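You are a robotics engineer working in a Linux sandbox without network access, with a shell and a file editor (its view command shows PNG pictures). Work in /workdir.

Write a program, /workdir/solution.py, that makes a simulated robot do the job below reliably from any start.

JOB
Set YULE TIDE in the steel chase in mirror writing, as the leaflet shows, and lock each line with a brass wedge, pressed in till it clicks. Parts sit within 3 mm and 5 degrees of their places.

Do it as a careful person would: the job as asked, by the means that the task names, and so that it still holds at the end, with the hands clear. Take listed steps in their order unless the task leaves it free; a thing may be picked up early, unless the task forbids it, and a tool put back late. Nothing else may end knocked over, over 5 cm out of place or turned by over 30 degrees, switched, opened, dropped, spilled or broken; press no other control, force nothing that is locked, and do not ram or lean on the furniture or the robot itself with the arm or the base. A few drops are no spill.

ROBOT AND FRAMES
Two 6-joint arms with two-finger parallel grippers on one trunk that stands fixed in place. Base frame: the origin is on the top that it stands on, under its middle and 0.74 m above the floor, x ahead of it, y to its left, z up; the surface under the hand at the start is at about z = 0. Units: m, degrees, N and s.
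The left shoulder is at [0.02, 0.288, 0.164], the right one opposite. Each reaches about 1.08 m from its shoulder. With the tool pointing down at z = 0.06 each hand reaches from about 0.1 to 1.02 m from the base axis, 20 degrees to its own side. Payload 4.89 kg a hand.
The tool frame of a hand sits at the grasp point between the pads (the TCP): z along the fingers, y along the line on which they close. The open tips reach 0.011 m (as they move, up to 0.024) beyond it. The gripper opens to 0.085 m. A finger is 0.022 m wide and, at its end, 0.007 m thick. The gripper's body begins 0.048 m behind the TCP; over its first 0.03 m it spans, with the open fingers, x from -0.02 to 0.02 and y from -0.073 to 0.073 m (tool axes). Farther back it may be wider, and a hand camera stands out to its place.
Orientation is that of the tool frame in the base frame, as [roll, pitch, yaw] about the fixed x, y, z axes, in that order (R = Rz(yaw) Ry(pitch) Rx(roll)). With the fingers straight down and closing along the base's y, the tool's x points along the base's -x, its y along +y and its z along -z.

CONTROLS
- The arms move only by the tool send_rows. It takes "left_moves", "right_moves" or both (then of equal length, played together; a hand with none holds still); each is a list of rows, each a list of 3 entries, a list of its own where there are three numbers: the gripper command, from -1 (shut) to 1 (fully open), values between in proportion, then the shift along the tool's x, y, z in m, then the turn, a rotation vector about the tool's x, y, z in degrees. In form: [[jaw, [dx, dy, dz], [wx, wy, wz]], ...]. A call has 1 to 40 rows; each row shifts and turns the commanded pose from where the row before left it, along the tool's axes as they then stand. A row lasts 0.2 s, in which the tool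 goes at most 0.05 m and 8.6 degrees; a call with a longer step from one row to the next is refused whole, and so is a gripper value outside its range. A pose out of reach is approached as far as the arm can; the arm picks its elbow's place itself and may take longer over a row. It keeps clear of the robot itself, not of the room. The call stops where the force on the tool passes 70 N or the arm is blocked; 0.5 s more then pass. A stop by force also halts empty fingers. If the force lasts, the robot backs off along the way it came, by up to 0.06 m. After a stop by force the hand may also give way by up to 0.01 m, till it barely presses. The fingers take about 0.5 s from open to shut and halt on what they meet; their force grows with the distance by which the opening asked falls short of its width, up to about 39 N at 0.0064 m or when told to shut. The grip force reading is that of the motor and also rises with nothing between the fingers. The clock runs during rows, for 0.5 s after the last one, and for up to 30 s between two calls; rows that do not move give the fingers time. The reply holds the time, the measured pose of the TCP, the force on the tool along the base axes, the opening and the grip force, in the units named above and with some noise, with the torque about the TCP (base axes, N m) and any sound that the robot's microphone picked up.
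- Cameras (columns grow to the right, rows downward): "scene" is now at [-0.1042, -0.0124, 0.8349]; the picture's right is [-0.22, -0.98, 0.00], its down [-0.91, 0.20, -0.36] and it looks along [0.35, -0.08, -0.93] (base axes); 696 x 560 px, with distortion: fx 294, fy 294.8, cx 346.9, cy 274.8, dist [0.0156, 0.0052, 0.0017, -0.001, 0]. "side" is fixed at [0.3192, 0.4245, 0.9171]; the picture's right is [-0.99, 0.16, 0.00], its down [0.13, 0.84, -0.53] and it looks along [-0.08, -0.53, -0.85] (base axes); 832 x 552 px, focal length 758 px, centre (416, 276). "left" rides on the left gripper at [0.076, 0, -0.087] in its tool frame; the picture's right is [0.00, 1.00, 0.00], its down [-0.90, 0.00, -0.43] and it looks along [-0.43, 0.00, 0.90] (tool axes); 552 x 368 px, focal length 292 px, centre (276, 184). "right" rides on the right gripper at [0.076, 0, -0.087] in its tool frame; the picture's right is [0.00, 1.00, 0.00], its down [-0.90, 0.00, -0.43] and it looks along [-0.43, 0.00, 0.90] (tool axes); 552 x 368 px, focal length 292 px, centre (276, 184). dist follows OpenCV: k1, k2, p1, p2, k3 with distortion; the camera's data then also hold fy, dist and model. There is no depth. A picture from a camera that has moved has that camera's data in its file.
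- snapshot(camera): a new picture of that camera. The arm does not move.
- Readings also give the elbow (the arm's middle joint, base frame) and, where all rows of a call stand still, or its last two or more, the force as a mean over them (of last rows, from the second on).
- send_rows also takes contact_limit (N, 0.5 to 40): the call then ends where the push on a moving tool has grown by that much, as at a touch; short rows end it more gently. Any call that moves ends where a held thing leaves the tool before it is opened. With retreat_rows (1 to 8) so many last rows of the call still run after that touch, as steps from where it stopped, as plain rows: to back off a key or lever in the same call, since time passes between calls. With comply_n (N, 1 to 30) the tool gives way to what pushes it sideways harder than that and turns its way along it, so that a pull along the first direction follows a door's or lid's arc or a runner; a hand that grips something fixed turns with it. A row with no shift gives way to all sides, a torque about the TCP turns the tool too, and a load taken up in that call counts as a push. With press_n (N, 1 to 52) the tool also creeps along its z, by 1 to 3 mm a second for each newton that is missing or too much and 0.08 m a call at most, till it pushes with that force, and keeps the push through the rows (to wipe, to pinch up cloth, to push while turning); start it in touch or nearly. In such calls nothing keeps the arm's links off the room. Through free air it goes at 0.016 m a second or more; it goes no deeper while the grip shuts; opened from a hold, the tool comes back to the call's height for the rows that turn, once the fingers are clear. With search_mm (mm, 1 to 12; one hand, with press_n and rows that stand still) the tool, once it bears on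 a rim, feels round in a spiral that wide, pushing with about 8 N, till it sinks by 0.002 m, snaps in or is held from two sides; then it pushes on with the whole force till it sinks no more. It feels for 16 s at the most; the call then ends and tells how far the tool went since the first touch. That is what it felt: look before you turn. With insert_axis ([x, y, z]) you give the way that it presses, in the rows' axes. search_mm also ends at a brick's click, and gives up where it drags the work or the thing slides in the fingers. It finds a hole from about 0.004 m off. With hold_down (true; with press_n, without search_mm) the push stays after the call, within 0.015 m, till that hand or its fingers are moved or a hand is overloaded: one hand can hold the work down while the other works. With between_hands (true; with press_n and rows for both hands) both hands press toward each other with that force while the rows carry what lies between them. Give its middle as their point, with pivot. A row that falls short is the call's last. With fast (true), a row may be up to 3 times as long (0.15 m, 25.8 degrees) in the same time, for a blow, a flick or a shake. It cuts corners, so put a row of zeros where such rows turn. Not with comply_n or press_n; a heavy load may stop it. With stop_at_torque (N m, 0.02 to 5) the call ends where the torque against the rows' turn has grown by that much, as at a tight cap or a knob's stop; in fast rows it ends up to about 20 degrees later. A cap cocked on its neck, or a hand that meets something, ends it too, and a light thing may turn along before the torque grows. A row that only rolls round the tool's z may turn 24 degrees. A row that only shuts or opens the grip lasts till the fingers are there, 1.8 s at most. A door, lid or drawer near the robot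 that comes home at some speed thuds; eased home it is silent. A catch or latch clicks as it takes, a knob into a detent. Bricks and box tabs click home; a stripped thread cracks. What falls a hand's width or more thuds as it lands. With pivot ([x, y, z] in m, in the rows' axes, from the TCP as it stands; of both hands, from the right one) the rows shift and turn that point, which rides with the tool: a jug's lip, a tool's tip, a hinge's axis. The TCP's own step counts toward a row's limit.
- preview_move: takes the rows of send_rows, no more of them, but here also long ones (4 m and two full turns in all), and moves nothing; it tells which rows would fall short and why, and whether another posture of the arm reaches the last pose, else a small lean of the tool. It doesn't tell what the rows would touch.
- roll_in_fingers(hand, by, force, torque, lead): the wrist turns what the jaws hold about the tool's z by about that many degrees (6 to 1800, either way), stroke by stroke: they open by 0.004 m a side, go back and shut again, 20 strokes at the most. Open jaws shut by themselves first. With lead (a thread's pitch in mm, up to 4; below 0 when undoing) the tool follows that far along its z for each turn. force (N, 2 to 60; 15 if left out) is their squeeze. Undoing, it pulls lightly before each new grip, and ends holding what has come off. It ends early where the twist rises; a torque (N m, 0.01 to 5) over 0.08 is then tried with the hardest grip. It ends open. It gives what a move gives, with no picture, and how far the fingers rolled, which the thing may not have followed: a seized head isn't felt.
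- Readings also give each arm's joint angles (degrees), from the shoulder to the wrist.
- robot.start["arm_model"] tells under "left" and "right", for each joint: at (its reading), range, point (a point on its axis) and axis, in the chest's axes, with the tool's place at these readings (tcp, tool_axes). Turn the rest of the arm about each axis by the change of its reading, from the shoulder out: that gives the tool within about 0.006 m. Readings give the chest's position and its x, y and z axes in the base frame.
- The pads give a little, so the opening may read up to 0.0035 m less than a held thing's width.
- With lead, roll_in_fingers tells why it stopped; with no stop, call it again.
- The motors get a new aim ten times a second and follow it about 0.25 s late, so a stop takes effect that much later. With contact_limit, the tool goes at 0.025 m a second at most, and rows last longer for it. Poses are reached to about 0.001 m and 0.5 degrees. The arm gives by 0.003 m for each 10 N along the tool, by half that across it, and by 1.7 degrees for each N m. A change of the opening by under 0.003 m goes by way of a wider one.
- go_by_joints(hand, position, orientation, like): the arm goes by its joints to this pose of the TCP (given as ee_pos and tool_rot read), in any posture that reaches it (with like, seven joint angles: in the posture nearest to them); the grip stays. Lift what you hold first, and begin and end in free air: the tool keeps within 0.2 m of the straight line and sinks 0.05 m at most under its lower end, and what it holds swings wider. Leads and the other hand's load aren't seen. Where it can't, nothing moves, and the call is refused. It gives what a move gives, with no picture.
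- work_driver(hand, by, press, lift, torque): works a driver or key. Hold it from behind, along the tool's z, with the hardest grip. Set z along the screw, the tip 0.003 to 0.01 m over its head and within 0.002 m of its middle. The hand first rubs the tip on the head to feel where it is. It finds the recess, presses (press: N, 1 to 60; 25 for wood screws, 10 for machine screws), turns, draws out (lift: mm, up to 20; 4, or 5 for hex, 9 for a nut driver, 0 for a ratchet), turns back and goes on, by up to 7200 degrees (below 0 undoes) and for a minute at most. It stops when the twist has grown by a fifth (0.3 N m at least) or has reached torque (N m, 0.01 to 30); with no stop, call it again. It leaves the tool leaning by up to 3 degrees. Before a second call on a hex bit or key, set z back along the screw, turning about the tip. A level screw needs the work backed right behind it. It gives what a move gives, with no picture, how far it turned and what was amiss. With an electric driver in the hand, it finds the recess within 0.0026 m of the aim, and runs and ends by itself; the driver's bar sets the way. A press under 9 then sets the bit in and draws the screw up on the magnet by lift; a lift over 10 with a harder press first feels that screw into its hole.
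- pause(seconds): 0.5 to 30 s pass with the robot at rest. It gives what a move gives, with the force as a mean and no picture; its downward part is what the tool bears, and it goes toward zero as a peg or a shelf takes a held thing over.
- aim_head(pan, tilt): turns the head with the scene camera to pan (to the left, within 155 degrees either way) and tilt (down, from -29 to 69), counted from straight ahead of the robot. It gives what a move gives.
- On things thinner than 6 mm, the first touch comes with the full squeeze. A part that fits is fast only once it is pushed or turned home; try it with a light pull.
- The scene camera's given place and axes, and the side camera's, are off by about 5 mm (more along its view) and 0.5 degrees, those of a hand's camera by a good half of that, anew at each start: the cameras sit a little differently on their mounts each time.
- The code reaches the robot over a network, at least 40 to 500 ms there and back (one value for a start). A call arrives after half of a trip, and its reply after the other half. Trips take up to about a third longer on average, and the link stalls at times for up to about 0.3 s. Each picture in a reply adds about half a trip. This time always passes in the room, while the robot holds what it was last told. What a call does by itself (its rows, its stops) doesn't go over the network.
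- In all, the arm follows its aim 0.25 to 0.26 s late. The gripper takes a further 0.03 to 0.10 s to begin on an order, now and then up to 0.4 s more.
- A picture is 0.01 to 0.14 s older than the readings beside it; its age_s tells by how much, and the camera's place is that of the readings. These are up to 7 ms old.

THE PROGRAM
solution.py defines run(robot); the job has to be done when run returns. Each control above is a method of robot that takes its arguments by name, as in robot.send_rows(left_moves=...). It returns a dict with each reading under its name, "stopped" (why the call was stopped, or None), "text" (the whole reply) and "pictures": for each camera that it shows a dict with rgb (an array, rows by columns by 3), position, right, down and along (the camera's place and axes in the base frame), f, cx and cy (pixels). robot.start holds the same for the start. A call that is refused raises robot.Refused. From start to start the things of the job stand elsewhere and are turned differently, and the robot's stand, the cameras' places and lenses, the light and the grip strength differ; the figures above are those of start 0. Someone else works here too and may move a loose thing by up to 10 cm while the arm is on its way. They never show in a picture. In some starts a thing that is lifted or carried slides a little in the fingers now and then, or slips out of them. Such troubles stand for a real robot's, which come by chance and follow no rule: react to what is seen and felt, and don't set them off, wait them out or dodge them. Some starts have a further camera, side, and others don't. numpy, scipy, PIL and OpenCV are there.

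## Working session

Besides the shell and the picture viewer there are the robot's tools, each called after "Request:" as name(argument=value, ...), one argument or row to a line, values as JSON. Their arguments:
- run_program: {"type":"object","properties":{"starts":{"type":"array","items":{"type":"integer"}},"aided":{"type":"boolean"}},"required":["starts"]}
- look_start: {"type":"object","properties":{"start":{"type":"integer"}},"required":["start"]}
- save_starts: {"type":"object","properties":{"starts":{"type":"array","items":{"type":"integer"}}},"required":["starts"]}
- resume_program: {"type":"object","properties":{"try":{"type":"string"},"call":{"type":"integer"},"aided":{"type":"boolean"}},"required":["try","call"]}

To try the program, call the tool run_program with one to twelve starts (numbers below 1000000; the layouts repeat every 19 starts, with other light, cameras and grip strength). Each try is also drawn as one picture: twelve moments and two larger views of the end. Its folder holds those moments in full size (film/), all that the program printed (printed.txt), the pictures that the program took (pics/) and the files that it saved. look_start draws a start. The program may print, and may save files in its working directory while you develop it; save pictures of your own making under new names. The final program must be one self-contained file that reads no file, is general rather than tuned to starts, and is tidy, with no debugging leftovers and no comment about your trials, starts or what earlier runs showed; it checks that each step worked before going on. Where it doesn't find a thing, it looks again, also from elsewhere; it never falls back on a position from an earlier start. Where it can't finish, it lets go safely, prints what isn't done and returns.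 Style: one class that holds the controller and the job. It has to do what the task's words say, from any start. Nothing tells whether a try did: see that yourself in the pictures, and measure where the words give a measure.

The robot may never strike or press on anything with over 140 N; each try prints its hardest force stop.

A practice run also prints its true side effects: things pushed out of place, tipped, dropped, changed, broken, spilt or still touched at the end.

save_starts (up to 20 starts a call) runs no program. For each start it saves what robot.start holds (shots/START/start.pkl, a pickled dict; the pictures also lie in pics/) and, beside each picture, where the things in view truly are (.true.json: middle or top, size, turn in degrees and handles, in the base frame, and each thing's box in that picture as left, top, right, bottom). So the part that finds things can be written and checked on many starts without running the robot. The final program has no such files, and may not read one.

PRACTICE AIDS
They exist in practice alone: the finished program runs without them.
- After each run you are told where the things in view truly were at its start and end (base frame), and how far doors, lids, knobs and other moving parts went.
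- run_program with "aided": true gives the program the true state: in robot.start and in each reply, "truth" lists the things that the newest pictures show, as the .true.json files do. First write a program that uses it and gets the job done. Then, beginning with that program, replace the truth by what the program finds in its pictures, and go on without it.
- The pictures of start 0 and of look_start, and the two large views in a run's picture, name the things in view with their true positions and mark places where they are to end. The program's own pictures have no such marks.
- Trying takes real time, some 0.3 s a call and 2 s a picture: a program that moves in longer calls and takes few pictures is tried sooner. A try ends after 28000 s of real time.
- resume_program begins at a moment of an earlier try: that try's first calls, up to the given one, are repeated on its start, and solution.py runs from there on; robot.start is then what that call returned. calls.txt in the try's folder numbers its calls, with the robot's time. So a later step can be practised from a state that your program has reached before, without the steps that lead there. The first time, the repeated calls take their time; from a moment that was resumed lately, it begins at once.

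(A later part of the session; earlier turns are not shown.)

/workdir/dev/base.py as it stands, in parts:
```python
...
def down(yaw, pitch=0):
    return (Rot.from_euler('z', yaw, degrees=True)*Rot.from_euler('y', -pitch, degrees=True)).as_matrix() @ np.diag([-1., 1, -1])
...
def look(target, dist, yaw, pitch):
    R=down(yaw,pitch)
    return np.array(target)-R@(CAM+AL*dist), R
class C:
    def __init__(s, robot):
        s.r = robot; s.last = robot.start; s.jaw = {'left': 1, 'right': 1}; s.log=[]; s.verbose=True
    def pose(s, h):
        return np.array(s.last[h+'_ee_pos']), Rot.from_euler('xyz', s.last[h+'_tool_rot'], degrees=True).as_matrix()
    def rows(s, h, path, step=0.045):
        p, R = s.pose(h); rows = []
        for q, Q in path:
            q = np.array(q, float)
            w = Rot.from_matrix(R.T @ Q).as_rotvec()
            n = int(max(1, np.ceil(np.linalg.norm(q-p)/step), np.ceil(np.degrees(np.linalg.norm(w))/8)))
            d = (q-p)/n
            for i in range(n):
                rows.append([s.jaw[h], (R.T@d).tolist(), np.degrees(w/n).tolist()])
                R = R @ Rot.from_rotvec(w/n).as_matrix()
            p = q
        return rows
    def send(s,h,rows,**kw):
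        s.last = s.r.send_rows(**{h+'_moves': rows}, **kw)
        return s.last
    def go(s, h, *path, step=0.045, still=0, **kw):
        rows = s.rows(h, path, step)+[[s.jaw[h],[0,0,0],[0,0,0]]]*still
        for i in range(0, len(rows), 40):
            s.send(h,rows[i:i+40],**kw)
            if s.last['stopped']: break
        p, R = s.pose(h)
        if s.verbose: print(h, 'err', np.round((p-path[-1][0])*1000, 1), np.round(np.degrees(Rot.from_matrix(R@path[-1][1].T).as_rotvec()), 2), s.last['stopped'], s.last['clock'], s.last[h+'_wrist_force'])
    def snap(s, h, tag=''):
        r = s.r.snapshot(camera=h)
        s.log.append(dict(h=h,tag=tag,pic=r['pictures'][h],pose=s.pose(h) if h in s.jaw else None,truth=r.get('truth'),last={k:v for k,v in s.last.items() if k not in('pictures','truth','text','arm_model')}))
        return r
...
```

View /workdir/tmp/a.png

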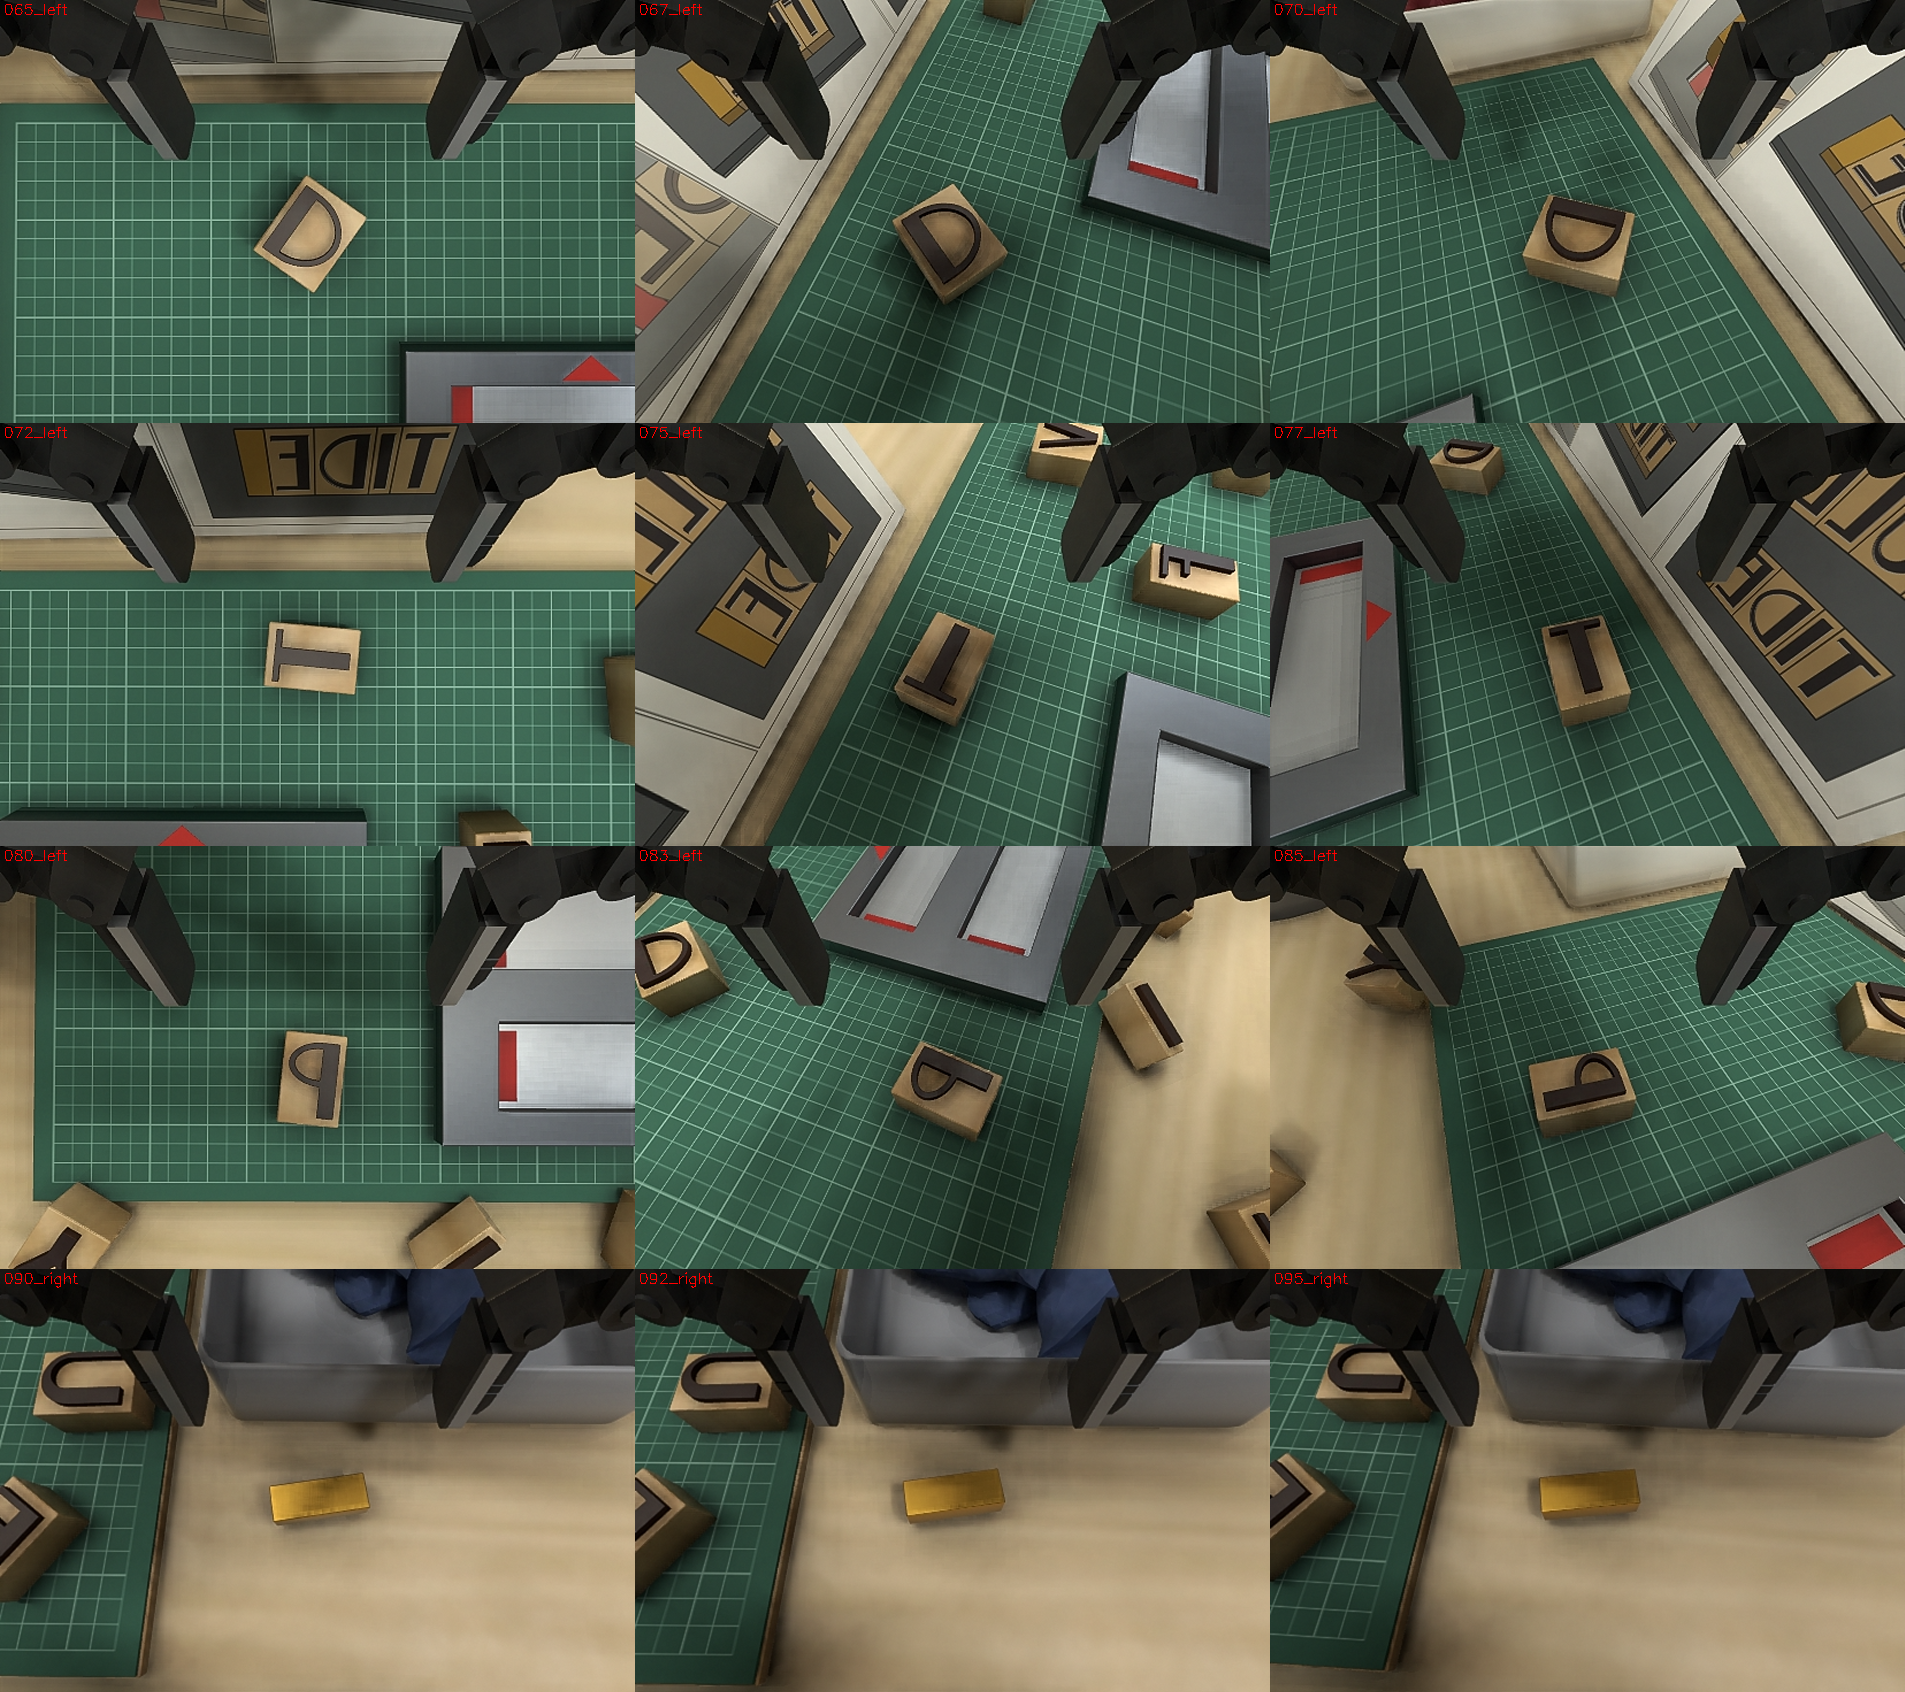

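```bash
cd /workdir; cat > dev/geo.py <<'E'
import numpy as np, cv2, pickle
from scipy.spatial.transform import Rotation as Rot
np.set_printoptions(suppress=True, precision=4, linewidth=160)
def camRt(pic,corr=None):
    R=np.column_stack([pic['right'],pic['down'],pic['along']]); U,_,Vt=np.linalg.svd(R); R=U@Vt
    t=np.array(pic['position'],float)
    if corr is not None:
        t=t+R@corr[:3]; R=R@Rot.from_rotvec(corr[3:6]).as_matrix()
    return R,t
def proj(pic,P,corr=None):
    R,t=camRt(pic,corr); q=(P-t)@R
    f=pic['f']*(1+corr[6]) if corr is not None and len(corr)>6 else pic['f']
    return np.stack([q[...,0]/q[...,2]*f+pic['cx']-.5,q[...,1]/q[...,2]*f+pic['cy']-.5],-1)
def rect(pic,c,u,v,half,res,corr=None):
    a=np.arange(-half[0],half[0],res)+res/2;b=np.arange(-half[1],half[1],res)+res/2
    P=np.array(c)+a[None,:,None]*np.array(u)+b[:,None,None]*np.array(v)
    uv=proj(pic,P,corr).astype(np.float32)
    return cv2.remap(pic['rgb'],uv[...,0],uv[...,1],cv2.INTER_CUBIC)
def save(fn,ims,cols):
    ims=list(ims)
    H=max(i.shape[0] for i in ims);W=max(i.shape[1] for i in ims)
    ims=[cv2.copyMakeBorder(i if i.ndim==3 else np.dstack([i]*3),0,H-i.shape[0],0,W-i.shape[1],0) for i in ims]
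    while len(ims)%cols: ims.append(ims[0]*0)
    cv2.imwrite(fn,np.vstack([np.hstack(ims[i:i+cols]) for i in range(0,len(ims),cols)])[...,::-1])
E
cat > dev/t1.py <<'E'
from geo import *
L=pickle.load(open('../runs/003_start0/log.pkl','rb'))
ims=[]
for l in L[:8]:
    im=rect(l['pic'],[0.27,-0.045,0.022],[0,-1,0],[-1,0,0],(0.1,0.08),0.0004)
    for k in range(0,500,25): im[::10,k]=(255,255,0)
    for k in range(0,400,25): im[k,::10]=(255,255,0)
    ims.append(im)
    p,R=l['pose'];Rc,t=camRt(l['pic']); print(R.T@(t-p),Rot.from_matrix(R.T@Rc).as_rotvec(degrees=True))
save('../tmp/a.png',ims,4)
E
cd dev; python3 t1.py
```

```text
[ 0.0762  0.0004 -0.0872] [-20.0175 -20.023   88.3508]
[ 0.0759  0.0004 -0.0873] [-20.0223 -19.8074  88.4737]
[ 0.076   0.0002 -0.0864] [-19.8049 -19.8464  88.3851]
[ 0.0766  0.0002 -0.0872] [-19.9232 -19.8676  88.369 ]
[ 0.076   0.0008 -0.087 ] [-19.8935 -19.9885  88.5478]
[ 0.0754  0.0004 -0.087 ] [-20.082  -19.8868  88.4782]
[ 0.0759 -0.0002 -0.0871] [-19.9971 -19.9718  88.3374]
[ 0.0756 -0.0003 -0.0875] [-19.9873 -19.945   88.4166]
```

View /workdir/tmp/a.png

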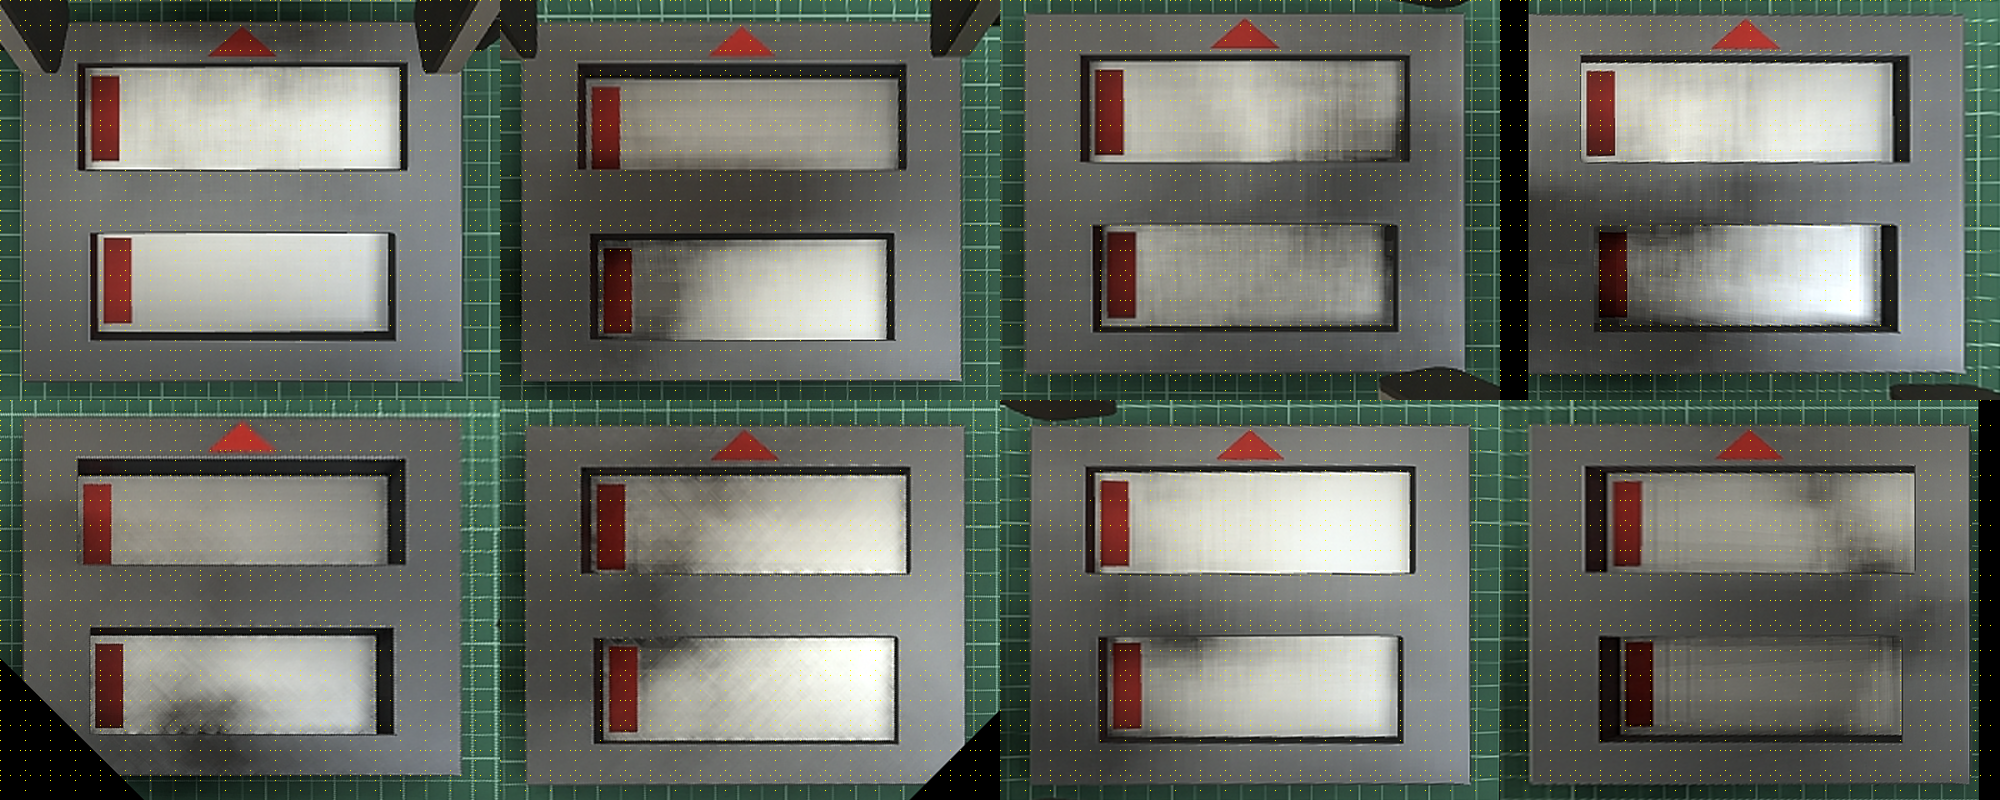

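```bash
cd /workdir; cat > dev/t2.py <<'E'
from geo import *
from scipy.optimize import least_squares
from scipy.ndimage import map_coordinates
L=pickle.load(open('../runs/003_start0/log.pkl','rb'))[:8]
# chase frame: u = right (-y), v = up(+x)
names='cx cy z yaw W H a0 a1 av0 av1 b0 b1 bv0 bv1 zf ra0 ra1 rav0 rav1 rb0 rb1 rbv0 rbv1 tw t0 t1'.split()
x0=np.array([270,-45,22,0,88,72,-65.5,65.5,12.7,55.3,-61,61,-55.3,-12.7,12,-64,-52,16,52,-59.5,-47.5,-52,-16,14,58,70.])
def edges(x):
    g=dict(zip(names,x)); E=[]
    def rectE(u0,u1,v0,v1,z,kind):
        c=[(u0,v0),(u1,v0),(u1,v1),(u0,v1)]
        for i in range(4): E.append(((*c[i],z),(*c[(i+1)%4],z),kind))
    rectE(-g['W'],g['W'],-g['H'],g['H'],g['z'],'out')
    rectE(g['a0'],g['a1'],g['av0'],g['av1'],g['z'],'rim');rectE(g['b0'],g['b1'],g['bv0'],g['bv1'],g['z'],'rim')
    rectE(g['a0'],g['a1'],g['av0'],g['av1'],g['zf'],'floor');rectE(g['b0'],g['b1'],g['bv0'],g['bv1'],g['zf'],'floor')
    rectE(g['ra0'],g['ra1'],g['rav0'],g['rav1'],g['zf'],'red');rectE(g['rb0'],g['rb1'],g['rbv0'],g['rbv1'],g['zf'],'red')
    t=[(-g['tw'],g['t0']),(g['tw'],g['t0']),(0,g['t1'])]
    for i in range(3): E.append(((*t[i],g['z']),(*t[(i+1)%3],g['z']),'tri'))
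    A=np.array([e[0] for e in E]);B=np.array([e[1] for e in E])
    c,s=np.cos(np.radians(g['yaw'])),np.sin(np.radians(g['yaw']))
    def w(P): return np.stack([g['cx']+c*P[:,1]+s*P[:,0],g['cy']-c*P[:,0]+s*P[:,1],P[:,2]],1)/1000
    return w(A),w(B),[e[2] for e in E]
x=np.r_[x0,np.zeros(7)]
def corr(x): return np.r_[x[-7:-4]/1000,np.radians(x[-4:-1]),x[-1]/100*0]
A,B,K=edges(x0)
ei=[];ts=[]
for i in range(len(A)):
    n=int(np.linalg.norm(B[i]-A[i])/0.002)
    for t in np.linspace(0.1,0.9,n): ei.append(i);ts.append(t)
ei=np.array(ei);ts=np.array(ts)[:,None];K=np.array(K)[ei]
def pts(x):
    A,B,_=edges(x[:-7]); return A[ei]*(1-ts)+B[ei]*ts,(B-A)[ei]
for it,rad in enumerate([6,5,4,3,2,1.5,1.5,1.2]):
    P,D=pts(x);obs=[]
    for l in L:
        pic=l['pic'];im=pic['rgb'].astype(float)
        uv=proj(pic,P,corr(x));d=proj(pic,P+D*0.01,corr(x))-uv;d/=np.linalg.norm(d,axis=1)[:,None];n=np.stack([-d[:,1],d[:,0]],1)
        s=np.arange(-rad,rad+.01,0.1)
        def smp(o):
            q=uv[:,None]+n[:,None]*(s+o)[None,:,None]
            return np.stack([map_coordinates(im[...,c],[q[...,1],q[...,0]],order=3,mode='nearest') for c in range(3)],-1)
        g=np.linalg.norm(smp(.5)-smp(-.5),axis=-1);j=g.argmax(1)
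        ok=(j>0)&(j<len(s)-1)&(g.max(1)>15)&(uv[:,0]>5)&(uv[:,0]<547)&(uv[:,1]>5)&(uv[:,1]<363)
        t=camRt(pic,corr(x))[1]
        outn=np.cross(D,[0,0,1.]);outn/=np.linalg.norm(outn,axis=1)[:,None]
        v=t-P;slope=-(v*outn).sum(1)/v[:,2]
        ok&=~((K=='floor')&(slope<0.25))
        ok&=~((K=='rim')&(np.abs(slope-0.1)<0.15))
        ok&=~((K=='red')&(slope<-0.05))
        if it<4: ok&=np.isin(K,['tri','out','rim'])
        obs.append((ok,uv+n*s[j][:,None],n))
    def res(x):
        P,_=pts(x)
        return np.concatenate([((proj(l['pic'],P,corr(x))-o[1])*o[2]).sum(1)[o[0]] for l,o in zip(L,obs)]+[(x-np.r_[x0,np.zeros(7)])*(0.05 if it>=3 else np.r_[np.zeros(4),np.ones(22)*10,np.zeros(7)+.05])])
    r=least_squares(res,x,loss='cauchy',f_scale=max(0.3,rad/4));x=r.x
    print(it,np.median(np.abs(r.fun)),x[-7:])
print({n:round(v,2) for n,v in zip(names,x.tolist())})
P,_=pts(x)
for l,o in zip(L,obs):
    e=((proj(l['pic'],P,corr(x))-o[1])*o[2]).sum(1)
    print([ (k,round(np.median(e[o[0]&(K==k)]),2),round(np.median(np.abs(e[o[0]&(K==k)])),2)) for k in ['out','rim','floor','red','tri'] if (o[0]&(K==k)).any()].__repr__().replace('np.float64',''))
np.save('../tmp/corr0.npy',corr(x))
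E
cd dev; python3 t2.py
```

```text
0 0.5089190707952685 [-2.029   2.5736 -1.0335  0.3693  0.0588 -0.7049  0.    ]
1 0.400361830806576 [-1.4671  2.0425  2.5191  0.3085 -0.1292 -0.7095  0.    ]
2 0.3082969432593501 [-1.8015  1.6214  0.6116  0.1548 -0.0572 -0.6103  0.    ]
3 0.27394878016761476 [-1.9907  0.9506  2.2842  0.026  -0.006  -0.606   0.    ]
4 0.22897724393644125 [-2.1869  0.9062  0.355  -0.0299  0.0151 -0.3285  0.    ]
5 0.2199884632759863 [-2.3484  0.9031  1.2362 -0.0124  0.0825 -0.5508  0.    ]
6 0.20761805691026713 [-2.4313  0.823   0.5828 -0.0457  0.0933 -0.4533  0.    ]
7 0.2017484536828987 [-2.4681  0.8718  1.6818 -0.0101  0.132  -0.7133  0.    ]
{'cx': 270.37, 'cy': -43.87, 'z': 22.79, 'yaw': 0.81, 'W': 86.91, 'H': 70.82, 'a0': -64.86, 'a1': 65.47, 'av0': 12.53, 'av1': 52.35, 'b0': -59.87, 'b1': 60.46, 'bv0': -54.85, 'bv1': -12.59, 'zf': 13.11, 'ra0': -64.88, 'ra1': -50.81, 'rav0': 16.11, 'rav1': 51.29, 'rb0': -59.83, 'rb1': -45.93, 'rbv0': -51.49, 'rbv1': -16.1, 'tw': 19.49, 't0': 52.32, 't1': 69.21}
[('out', (0.0), (0.25)), ('rim', (-0.06), (0.16)), ('floor', (-0.02), (0.11)), ('red', (-0.11), (0.12)), ('tri', (0.2), (0.45))]
[('out', (-0.08), (0.2)), ('rim', (0.01), (0.14)), ('floor', (-0.0), (0.22)), ('red', (0.05), (0.09)), ('tri', (0.24), (0.3))]
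[('out', (0.06), (0.16)), ('rim', (-0.06), (0.1)), ('floor', (-0.03), (0.19)), ('red', (-0.13), (0.15)), ('tri', (0.11), (0.11))]
[('out', (0.41), (0.6)), ('rim', (-0.0), (0.22)), ('floor', (-0.03), (0.43)), ('red', (-0.06), (0.11)), ('tri', (-0.0), (0.35))]
[('out', (-0.16), (0.27)), ('rim', (0.08), (0.38)), ('floor', (-0.2), (0.25)), ('red', (0.11), (0.16)), ('tri', (0.19), (0.25))]
[('out', (0.01), (0.11)), ('rim', (-0.09), (0.14)), ('floor', (-0.1), (0.1)), ('red', (-0.1), (0.1)), ('tri', (-0.14), (0.2))]
[('out', (0.19), (0.21)), ('rim', (-0.07), (0.13)), ('floor', (0.1), (0.11)), ('red', (0.09), (0.1)), ('tri', (-0.05), (0.14))]
[('out', (-0.32), (0.36)), ('rim', (0.23), (0.32)), ('floor', (0.37), (0.4)), ('red', (-0.0), (0.35)), ('tri', (-0.33), (0.37))]
```

```bash
cd /workdir/dev; python3 - <<'E'
s=open('t2.py').read()
s=s.replace("for it,rad in enumerate([6,5,4,3,2,1.5,1.5,1.2]):","""cen=[]
for l in L:
    im=l['pic']['rgb'].astype(float);m=((im[...,0]>1.8*im[...,1])&(im[...,0]>60)).astype(np.uint8)
    n,lab,st,ce=cv2.connectedComponentsWithStats(m)
    uv=proj(l['pic'],np.array([0.332,-0.045,0.022]));cen.append(ce[1:][np.linalg.norm(ce[1:]-uv,axis=1).argmin()])
def r0(y):
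    return np.concatenate([proj(l['pic'],np.array([y[0]+62,y[1],22])/1000,np.r_[y[2:5]/1000,np.radians(y[5:8])])-c for l,c in zip(L,cen)]+[y[2:5]/5,y[5:8]/.4])
y=least_squares(r0,[270,-45,0,0,0,0,0,0]).x;print(y,r0(y));x[:2]=y[:2];x[-7:-1]=y[2:]
for it,rad in enumerate([2.5,2.5,2,2,2,1.5,1.5,1.2]):""")
open('t2.py','w').write(s)
E
python3 t2.py
```

```text
[270.3552 -43.9992  -1.8647   0.9086   0.4881  -0.0127  -0.0792  -0.013 ] [ 0.1867  0.101  -0.1708 -0.2217  0.069   0.0501  0.1402 -0.0325 -0.2552 -0.1208 -0.2002  0.1167 -0.1037  0.1628  0.2236 -0.0348 -0.3729  0.1817  0.0976
 -0.0318 -0.198  -0.0326]
0 0.230937791450402 [-2.0502  0.8794 -0.0577 -0.0418 -0.0258 -0.244   0.    ]
1 0.2060334656597779 [-2.0045  0.8395 -0.0292 -0.0513 -0.0394 -0.232   0.    ]
2 0.20874407906084017 [-1.9986  0.7162  0.0719 -0.0788 -0.0436 -0.2039  0.    ]
3 0.20388199684145178 [-2.0426  0.7338 -0.0091 -0.0763 -0.0309 -0.2071  0.    ]
4 0.20269470645569257 [-2.0588  0.7065 -0.367  -0.0972 -0.0411 -0.0621  0.    ]
5 0.20252993196522784 [-1.9978  0.7168  0.2966 -0.0829 -0.0445 -0.1676  0.    ]
6 0.20099849307748588 [-1.9855  0.683   0.2119 -0.0931 -0.0527 -0.1284  0.    ]
7 0.19820490697407916 [-2.0431  0.7059  0.1429 -0.0903 -0.0343 -0.1652  0.    ]
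{'cx': 270.36, 'cy': -43.83, 'z': 22.57, 'yaw': 0.23, 'W': 87.66, 'H': 71.39, 'a0': -65.45, 'a1': 66.05, 'av0': 12.7, 'av1': 55.25, 'b0': -60.4, 'b1': 60.99, 'bv0': -55.31, 'bv1': -12.64, 'zf': 12.68, 'ra0': -63.17, 'ra1': -51.2, 'rav0': 16.19, 'rav1': 51.82, 'rb0': -60.36, 'rb1': -46.27, 'rbv0': -51.94, 'rbv1': -16.14, 'tw': 14.06, 't0': 57.89, 't1': 69.95}
[('out', (-0.02), (0.28)), ('rim', (-0.01), (0.2)), ('floor', (-0.0), (0.1)), ('red', (0.09), (0.11)), ('tri', (0.06), (0.2))]
[('out', (-0.18), (0.28)), ('rim', (0.08), (0.1)), ('floor', (0.09), (0.18)), ('red', (-0.03), (0.19)), ('tri', (0.28), (0.28))]
[('out', (-0.0), (0.17)), ('rim', (-0.09), (0.19)), ('floor', (-0.19), (0.2)), ('red', (-0.16), (0.19)), ('tri', (-0.04), (0.09))]
[('out', (0.18), (0.39)), ('rim', (-0.01), (0.2)), ('floor', (0.2), (0.2)), ('red', (-0.1), (0.2)), ('tri', (-0.09), (0.25))]
[('out', (-0.31), (0.38)), ('rim', (0.2), (0.3)), ('floor', (-0.09), (0.1)), ('red', (0.11), (0.19)), ('tri', (-0.1), (0.2))]
[('out', (0.08), (0.1)), ('rim', (0.09), (0.19)), ('floor', (0.1), (0.1)), ('red', (-0.01), (0.11)), ('tri', (-0.06), (0.19))]
[('out', (0.19), (0.2)), ('rim', (-0.1), (0.11)), ('floor', (0.1), (0.1)), ('red', (0.09), (0.1)), ('tri', (-0.04), (0.24))]
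[('out', (-0.5), (0.5)), ('rim', (0.01), (0.29)), ('floor', (-0.01), (0.31)), ('red', (-0.21), (0.21)), ('tri', (-0.08), (0.27))]
```

```bash
cd /workdir; python3 - <<'E'
s=open('dev/base.py').read()
s=s.replace("s.verbose=True","s.verbose=True; s.cmd={h:s.pose(h) for h in s.jaw}")
s=s.replace("p, R = s.pose(h); rows = []","p, R = s.cmd[h]; rows = []")
s=s.replace("""        s.last = s.r.send_rows(**{h+'_moves': rows}, **kw)
""","""        s.last = s.r.send_rows(**{h+'_moves': rows}, **kw)
        p,R=s.cmd[h]
        for j,d,w in rows:
            p=p+R@d; R=R@Rot.from_rotvec(w,degrees=True).as_matrix()
        s.cmd[h]=(p,R)
        if s.last['stopped'] or 'press_n' in kw or np.linalg.norm(p-s.pose(h)[0])>0.01: s.cmd[h]=s.pose(h)
""")
s+='''
    def grip(s,h,w,n=1):
        s.jaw[h]=max(-1,w/0.085*2-1); s.send(h,[[s.jaw[h],[0,0,0],[0,0,0]]]*n); print('grip',w,s.last[h+'_gripper_width'],s.last[h+'_grasp_force'],s.last[h+'_wrist_force'],s.last[h+'_ft_torque'],s.last['clock'])
    def extra(s):
        print('   >>',[l for l in s.last['text'].split('\\n') if not any(l.startswith(x) for x in ('left_','right_','chest','head','clock'))])
    def st(s,h): print('   st',s.last[h+'_ee_pos'],s.last[h+'_tool_rot'],s.last[h+'_wrist_force'],s.last[h+'_ft_torque'],s.last[h+'_gripper_width'],s.last['clock'])
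def thing(r,name,near=None):
    T=r['truth']; T=T['things'] if isinstance(T,dict) else T
    c=[t for t in T if t['name']==name]
    if near is not None: c.sort(key=lambda t:np.linalg.norm(np.array(t['centre'][:2])-near[:2]))
    return c[0]
'''
open('dev/base.py','w').write(s)
E
cat > solution.py <<'E'
import sys; sys.path.insert(0,'/workdir/dev')
from base import *
def run(robot):
    c = C(robot); h='left'
    T=([0.30, 0.0, 0.15], down(0))
    c.go(h, ([0.40, 0.13, 0.30], down(0)), T)
    for k in range(2):
        c.go(h,([0.35,0.1,0.2],down(20)))
        c.go(h,T); c.go(h,T,still=3)
    def pv(*path):
        p,R=c.cmd[h];rows=[]
        for q,Q in path:
            rows.append([1,(R.T@(np.array(q)-p)).tolist(),Rot.from_matrix(R.T@Q).as_rotvec(degrees=True).tolist()]);p,R=np.array(q),Q
        t=time.time();r=robot.preview_move(left_moves=rows);print(time.time()-t,{k:v for k,v in r.items() if k!='truth'})
    pv(([0.3,0.1,0.1],down(0)))
    pv(([0.149,0.223,0.1],down(54)),([0.149,0.223,0.04],down(54)))
    pv(([0.078,0.111,0.1],down(-53)),([0.078,0.111,0.03],down(-53)))
    pv(([0.239,-0.412,0.1],down(9)),([0.239,-0.412,0.03],down(9)))
    pv(([0.3,0,0.1],down(100)),([0.3,0,0.1],down(170)))
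    pv(([0.0,0,0.1],down(0)),([-0.1,0,0.1],down(0)))
    # T block: truth yaw -5, up along +y
    c.grip(h,0.056)
    c.go(h,([0.42,-0.107,0.09],down(-5)));c.snap(h,'pre')
    c.go(h,([0.42,-0.107,0.0435],down(-5)),step=0.01);c.snap(h,'pre')
    c.grip(h,0);c.snap(h,'held')
    c.go(h,([0.42,-0.107,0.08],down(-5)));c.snap(h,'held')
    c.go(h,([0.236,-0.045-0.03,0.08],down(-90)));c.snap(h,'held')
    c.go(h,([0.2364,-0.044-0.03,0.060],down(-90)));c.snap(h,'held')
    c.go(h,([0.2364,-0.044-0.03,0.040],down(-90)),step=0.002,contact_limit=4);c.extra();c.st(h);c.snap(h,'touch')
    c.send(h,[[-1,[0,0,0],[0,0,0]]]*3,press_n=8,search_mm=3);c.extra();c.st(h);c.snap(h,'in')
    p,R=c.cmd[h]
    c.go(h,(p+[0,0,0.003],R));c.st(h)
    c.go(h,(p+[0,-0.025,0.003],R),step=0.002,contact_limit=4);c.extra();c.st(h);c.snap(h,'slid')
    c.grip(h,0.052)
    p,R=c.cmd[h]
    c.go(h,(p+[0,0,0.05],R));r=c.snap(h,'done');print(thing(r,'letter t block'))
    c.grip(h,0.056)
    # wedge
    c.go(h,([0.239,-0.412,0.14],down(9)));c.extra()
    c.go(h,([0.239,-0.412,0.08],down(9)));c.snap(h,'w')
    c.go(h,([0.239,-0.412,0.032],down(9)),step=0.01);c.snap(h,'w')
    c.grip(h,0);c.snap(h,'heldw')
    c.go(h,([0.239,-0.412,0.1],down(9)));c.snap(h,'heldw')
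    c.go(h,([0.40,-0.05,0.1],down(0)),([0.40,-0.05,0.044],down(0)))
    c.go(h,([0.40,-0.05,0.03],down(0)),step=0.002,contact_limit=4);c.st(h)
    c.grip(h,0.085);c.go(h,([0.40,-0.05,0.1],down(0)))
    for yaw,pitch,d in [(0,-20,0.15),(0,25,0.15),(45,25,0.15),(90,30,0.15),(-90,25,0.15)]:
        c.go(h,look(np.array([0.4,-0.05,0.02]),d,yaw,pitch));r=c.snap(h,'w')
    print(thing(r,'brass wedge',np.array([0.4,-0.05])))
    c.save()
E
```

```text
(no output)
```

Request:
run_program(
  starts=[0],
  aided=true,
)

```text
start 0: the program ran to its end; ended at 76 s after 60 calls; force stops 0; side effects: none; picture: runs/004_start0/film.png
truly, at the start (base frame, m): letter y block middle [0.149, 0.223, 0.017], turned 54.0 degrees; letter u block middle [0.287, -0.31, 0.021], turned -177.0 degrees; letter l block middle [0.15, -0.062, 0.017], turned -93.0 degrees; letter e block middle [0.219, -0.287, 0.021], turned -126.0 degrees; letter t block middle [0.42, -0.107, 0.021], turned -5.0 degrees; letter i block middle [0.148, 0.035, 0.016], turned 47.0 degrees; letter d block middle [0.398, 0.088, 0.021], turned 54.0 degrees; letter e block middle [0.078, 0.111, 0.012], turned 127.0 degrees; brass wedge middle [0.239, -0.412, 0.01], turned -171.0 degrees; brass wedge middle [0.129, -0.197, 0.01], turned 91.0 degrees; type leaflet middle [0.578, 0.007, 0.133], turned -89.0 degrees; letter v block middle [0.4, -0.275, 0.021], turned -85.0 degrees; blue t-shirt middle [0.409, -0.459, 0.038]; grey shirt tray middle [0.405, -0.465, 0.025], turned -90.0 degrees; red t-shirt middle [0.4, 0.379, 0.039]; white shirt tray middle [0.405, 0.375, 0.025], turned -90.0 degrees
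truly, at the end (base frame, m): letter y block middle [0.149, 0.223, 0.017], turned 54.0 degrees; letter u block middle [0.287, -0.31, 0.021], turned -177.0 degrees; letter l block middle [0.15, -0.062, 0.017], turned -93.0 degrees; letter e block middle [0.219, -0.287, 0.021], turned -126.0 degrees; letter t block middle [0.236, -0.091, 0.024], turned -89.0 degrees; letter i block middle [0.149, 0.036, 0.016], turned 46.0 degrees; letter d block middle [0.398, 0.088, 0.021], turned 54.0 degrees; letter e block middle [0.078, 0.111, 0.012], turned 127.0 degrees; brass wedge middle [0.239, -0.412, 0.01], turned -171.0 degrees; brass wedge middle [0.129, -0.197, 0.01], turned 91.0 degrees; type project board middle [0.315, -0.045, 0.005], turned -90.0 degrees; steel type chase middle [0.27, -0.045, 0.016], turned -90.0 degrees; type leaflet middle [0.578, 0.007, 0.133], turned -89.0 degrees; letter f block middle [0.32, -0.195, 0.021], turned -87.0 degrees; letter p block middle [0.23, 0.105, 0.021], turned -96.0 degrees; letter v block middle [0.4, -0.275, 0.021], turned -85.0 degrees
] [-0.   0.1 -0. ] stopped in row 11 (left hand): the force on the tool changed by as much as was asked; the commanded pose now lies on the row's line, as far along as the tool got 38.7 [1.3, 1.2, 0.3]
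   >> ["left joints allow a turn about the tool's z of: [140.0, -200.0]", "stopped in row 11 (left hand): the force on the tool changed by as much as was asked; the commanded pose now lies on the row's line, as far along as the tool got"]
   st [0.2356, -0.0906, 0.0496] [179.4, 0.5, 90.9] [1.3, 1.2, 0.3] [0.01, 0.01, -0.06] 0.042 38.7
grip 0.052 0.0516 0.0 [0.0, 0.3, 0.3] [-0.01, 0.01, -0.01] 41.0
left err [-0.2 -0.2  0.7] [ 0.  -0.1  0. ] None 42.2 [-0.7, 0.7, -0.3]
{'name': 'letter t block', 'centre': [0.236, -0.091, 0.024], 'size': [0.03, 0.042, 0.023], 'yaw': -89.0, 'tilt': 0, 'foot_top_z': [0.012, 0.035]}
grip 0.056 0.0559 0.0 [0.7, 0.3, 0.2] [-0.03, 0.01, 0.03] 43.7
left err [ -1.2 120.1 -15.2] [  0.15  -0.33 -36.6 ] None 46.3 [0.2, 0.5, 0.7]
   >> ['left hand out of reach, approached as far as the arm can: row 9 (row 9: the arm would meet the other arm; short by 0.022 m and 7.0 degrees)', "left joints allow a turn about the tool's z of: [210.0, 0.0]"]
left err [ -1.  120.4  44.8] [  0.03  -0.42 -36.7 ] None 47.3 [0.6, -0.7, 0.0]
left err [ -1.1 120.4  92.8] [  0.03  -0.42 -36.7 ] None 48.8 [0.6, 0.1, -0.4]
grip 0 0.0001 31.5 [-0.6, 0.1, 0.0] [-0.01, 0.01, 0.0] 50.6
left err [ -1.1 120.4  25.1] [  0.03  -0.42 -36.7 ] None 52.1 [-0.6, -0.7, 0.9]
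left err [-0.4 -0.6 -0.2] [ 0.1  0.2 -0.1] None 55.1 [0.8, 0.6, 0.7]
left err [ 0.1 -0.5  3.1] [ 0.1  0.2 -0.1] stopped in row 7 (left hand): the force on the tool changed by as much as was asked; the commanded pose now lies on the row's line, as far along as the tool got 57.5 [0.0, 0.7, 1.1]
   st [0.4001, -0.0505, 0.0331] [179.9, -0.2, 179.9] [0.0, 0.7, 1.1] [0.01, -0.01, -0.01] 0.0001 57.5
grip 0.085 0.0851 0.1 [0.3, 0.7, -0.4] [-0.02, 0.0, -0.01] 59.1
left err [-0.4  0.   0.4] [ 0.  -0.  -0.1] None 60.2 [1.3, 0.1, 0.2]
left err [ 0.2  0.2 -0.7] [0.09 0.1  0.17] None 61.8 [0.0, 0.2, 0.4]
left err [-0.1  0.4  0.3] [-0.18  0.2   0.22] None 64.2 [0.3, 0.1, -0.1]
left err [-0.1  0.5 -0.2] [ 0.08 -0.21  0.36] None 66.8 [0.3, 0.3, 0.0]
left err [-0.3  0.8 -0.2] [-0.   -0.09 -0.05] None 69.2 [0.3, 0.4, 0.1]
left err [-0.4 -0.5 -0.3] [-0.1  -0.09  0.24] None 75.0 [0.2, 0.1, 0.9]
{'name': 'brass wedge', 'centre': [0.129, -0.197, 0.01], 'size': [0.016, 0.042, 0.019], 'yaw': 91.0, 'tilt': 0, 'foot_top_z': [0.0, 0.019]}
```

```bash
cd /workdir; cat $(ls -d runs/* | tail -1)/printed.txt
```

```text
left err [-0.6 -0.9  0.3] [0.1 0.  0.1] None 2.7 [0.9, 0.1, -0.1]
left err [-0.4 -0.1  0.3] [-0.2   0.25 -0.2 ] None 4.1 [-0.6, 0.1, -0.9]
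left err [-0.4 -0.2  0.1] [ 0.2 -0.1 -0.2] None 5.6 [-0.3, -0.3, 0.9]
left err [0.  0.3 0.1] [-0.1  0.  -0.1] None 7.2 [-0.4, -0.1, -0.8]
left err [-0.5  0.3 -0.2] [-0.22  0.03 -0.1 ] None 8.6 [0.2, 0.8, -0.4]
left err [ 0.4 -1.  -0.5] [ 0.2 -0.  -0.2] None 10.0 [-0.6, 0.5, -0.3]
left err [ 0.5 -0.7 -0.3] [-0.1  0.1 -0.1] None 11.6 [-0.2, -0.1, -0.2]
0.8949398994445801 {'stopped': None, 'text': 'every row is in reach', 'every row is in reach': '', 'pictures': {}}
0.2916889190673828 {'stopped': None, 'text': "left hand would fall short: row 2 (row 2: the arm would meet the robot's body; short by 0.021 m and 0.0 degrees; no clear posture reaches the last pose from here; it does with the tool turned by [-2.0, 15.0, 0.0] degrees about the base axes)", 'left hand would fall short': "row 2 (row 2: the arm would meet the robot's body; short by 0.021 m and 0.0 degrees; no clear posture reaches the last pose from here; it does with the tool turned by [-2.0, 15.0, 0.0] degrees about the base axes)", 'pictures': {}}
0.26567864418029785 {'stopped': None, 'text': 'every row is in reach', 'every row is in reach': '', 'pictures': {}}
0.3128037452697754 {'stopped': None, 'text': 'left hand would fall short: row 2 (row 2: the arm would meet the other arm; short by 0.061 m and 0.0 degrees; no clear posture reaches the last pose from here; it does with the tool turned by [-12.0, 9.0, 0.0] degrees about the base axes)', 'left hand would fall short': 'row 2 (row 2: the arm would meet the other arm; short by 0.061 m and 0.0 degrees; no clear posture reaches the last pose from here; it does with the tool turned by [-12.0, 9.0, 0.0] degrees about the base axes)', 'pictures': {}}
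0.3014657497406006 {'stopped': None, 'text': 'left hand would fall short: row 2 (row 2: joint 6 at its end (1 is at the shoulder); short by 0.001 m and 39.0 degrees; another posture of the arm reaches the last pose)', 'left hand would fall short': 'row 2 (row 2: joint 6 at its end (1 is at the shoulder); short by 0.001 m and 39.0 degrees; another posture of the arm reaches the last pose)', 'pictures': {}}
0.3416268825531006 {'stopped': None, 'text': "left hand would fall short: row 1, 2 (row 1: the arm would meet the robot's body; short by 0.089 m and 0.0 degrees; no clear posture reaches the last pose from here; it does with the tool turned by [-15.0, 0.0, 0.0] degrees about the base axes)", 'left hand would fall short': "row 1, 2 (row 1: the arm would meet the robot's body; short by 0.089 m and 0.0 degrees; no clear posture reaches the last pose from here; it does with the tool turned by [-15.0, 0.0, 0.0] degrees about the base axes)", 'pictures': {}}
grip 0.056 0.0564 0.0 [0.6, -0.5, 0.2] [0.0, -0.03, -0.04] 14.6
left err [-1.3 -1.1  0.5] [0.01 0.1  0.2 ] None 16.2 [0.5, 1.1, 0.7]
left err [ 0.3 -0.3  0.2] [-0.09  0.11 -0.1 ] None 18.5 [0.0, 0.5, 0.5]
grip 0 0.042 38.4 [-0.3, 0.3, 0.2] [0.02, 0.01, 0.0] 20.6
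left err [ 0.5 -0.3  0.3] [-0.1   0.01 -0.1 ] None 22.0 [0.4, -0.2, -0.2]
left err [-0.6 -0.2 -0.7] [ 0.   0.2 -0.3] None 25.5 [0.2, 0.3, 0.0]
left err [0.  0.1 0.2] [ 0.   0.3 -0.2] None 26.9 [-0.3, -0.4, 0.3]
left err [ 0.  -0.2 15.9] [ 0.   0.3 -0.2] stopped in row 4 (left hand): the force on the tool changed by as much as was asked; the commanded pose now lies on the row's line, as far along as the tool got 28.9 [0.1, -0.7, -0.2]
   >> ["left joints allow a turn about the tool's z of: [140.0, -210.0]", "stopped in row 4 (left hand): the force on the tool changed by as much as was asked; the commanded pose now lies on the row's line, as far along as the tool got"]
   st [0.2364, -0.0742, 0.0559] [-179.7, 0.0, 89.8] [0.1, -0.7, -0.2] [-0.02, 0.01, 0.01] 0.042 28.9
   >> ["left joints allow a turn about the tool's z of: [140.0, -200.0]", 'the left tool went since the first touch: [-0.0007, -0.0008, 0.0004]', 'stopped in row 3 (left hand): it sank and bears again, or is held from two sides; the commanded pose is now the measured one']
   st [0.2357, -0.0751, 0.0471] [179.3, 0.5, 90.9] [0.3, 0.3, 1.5] [0.0, 0.03, -0.04] 0.042 34.4
left err [-0.1  0.1 -0.5] [-0.   0.1 -0. ] None 35.8 [-0.6, 0.4, -0.6]
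   st [0.2356, -0.075, 0.0496] [179.4, 0.5, 90.9] [-0.6, 0.4, -0.6] [-0.06, -0.03, 0.0] 0.042 35.8
left err [-0.1  9.5 -0.5] [-0.   0.1 -0. ] stopped in row 11 (left hand): the force on the tool changed by as much as was asked; the commanded pose now lies on the row's line, as far along as the tool got 38.7 [1.3, 1.2, 0.3]
   >> ["left joints allow a turn about the tool's z of: [140.0, -200.0]", "stopped in row 11 (left hand): the force on the tool changed by as much as was asked; the commanded pose now lies on the row's line, as far along as the tool got"]
   st [0.2356, -0.0906, 0.0496] [179.4, 0.5, 90.9] [1.3, 1.2, 0.3] [0.01, 0.01, -0.06] 0.042 38.7
grip 0.052 0.0516 0.0 [0.0, 0.3, 0.3] [-0.01, 0.01, -0.01] 41.0
left err [-0.2 -0.2  0.7] [ 0.  -0.1  0. ] None 42.2 [-0.7, 0.7, -0.3]
{'name': 'letter t block', 'centre': [0.236, -0.091, 0.024], 'size': [0.03, 0.042, 0.023], 'yaw': -89.0, 'tilt': 0, 'foot_top_z': [0.012, 0.035]}
grip 0.056 0.0559 0.0 [0.7, 0.3, 0.2] [-0.03, 0.01, 0.03] 43.7
left err [ -1.2 120.1 -15.2] [  0.15  -0.33 -36.6 ] None 46.3 [0.2, 0.5, 0.7]
   >> ['left hand out of reach, approached as far as the arm can: row 9 (row 9: the arm would meet the other arm; short by 0.022 m and 7.0 degrees)', "left joints allow a turn about the tool's z of: [210.0, 0.0]"]
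left err [ -1.  120.4  44.8] [  0.03  -0.42 -36.7 ] None 47.3 [0.6, -0.7, 0.0]
left err [ -1.1 120.4  92.8] [  0.03  -0.42 -36.7 ] None 48.8 [0.6, 0.1, -0.4]
grip 0 0.0001 31.5 [-0.6, 0.1, 0.0] [-0.01, 0.01, 0.0] 50.6
left err [ -1.1 120.4  25.1] [  0.03  -0.42 -36.7 ] None 52.1 [-0.6, -0.7, 0.9]
left err [-0.4 -0.6 -0.2] [ 0.1  0.2 -0.1] None 55.1 [0.8, 0.6, 0.7]
left err [ 0.1 -0.5  3.1] [ 0.1  0.2 -0.1] stopped in row 7 (left hand): the force on the tool changed by as much as was asked; the commanded pose now lies on the row's line, as far along as the tool got 57.5 [0.0, 0.7, 1.1]
   st [0.4001, -0.0505, 0.0331] [179.9, -0.2, 179.9] [0.0, 0.7, 1.1] [0.01, -0.01, -0.01] 0.0001 57.5
grip 0.085 0.0851 0.1 [0.3, 0.7, -0.4] [-0.02, 0.0, -0.01] 59.1
left err [-0.4  0.   0.4] [ 0.  -0.  -0.1] None 60.2 [1.3, 0.1, 0.2]
left err [ 0.2  0.2 -0.7] [0.09 0.1  0.17] None 61.8 [0.0, 0.2, 0.4]
left err [-0.1  0.4  0.3] [-0.18  0.2   0.22] None 64.2 [0.3, 0.1, -0.1]
left err [-0.1  0.5 -0.2] [ 0.08 -0.21  0.36] None 66.8 [0.3, 0.3, 0.0]
left err [-0.3  0.8 -0.2] [-0.   -0.09 -0.05] None 69.2 [0.3, 0.4, 0.1]
left err [-0.4 -0.5 -0.3] [-0.1  -0.09  0.24] None 75.0 [0.2, 0.1, 0.9]
{'name': 'brass wedge', 'centre': [0.129, -0.197, 0.01], 'size': [0.016, 0.042, 0.019], 'yaw': 91.0, 'tilt': 0, 'foot_top_z': [0.0, 0.019]}
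```

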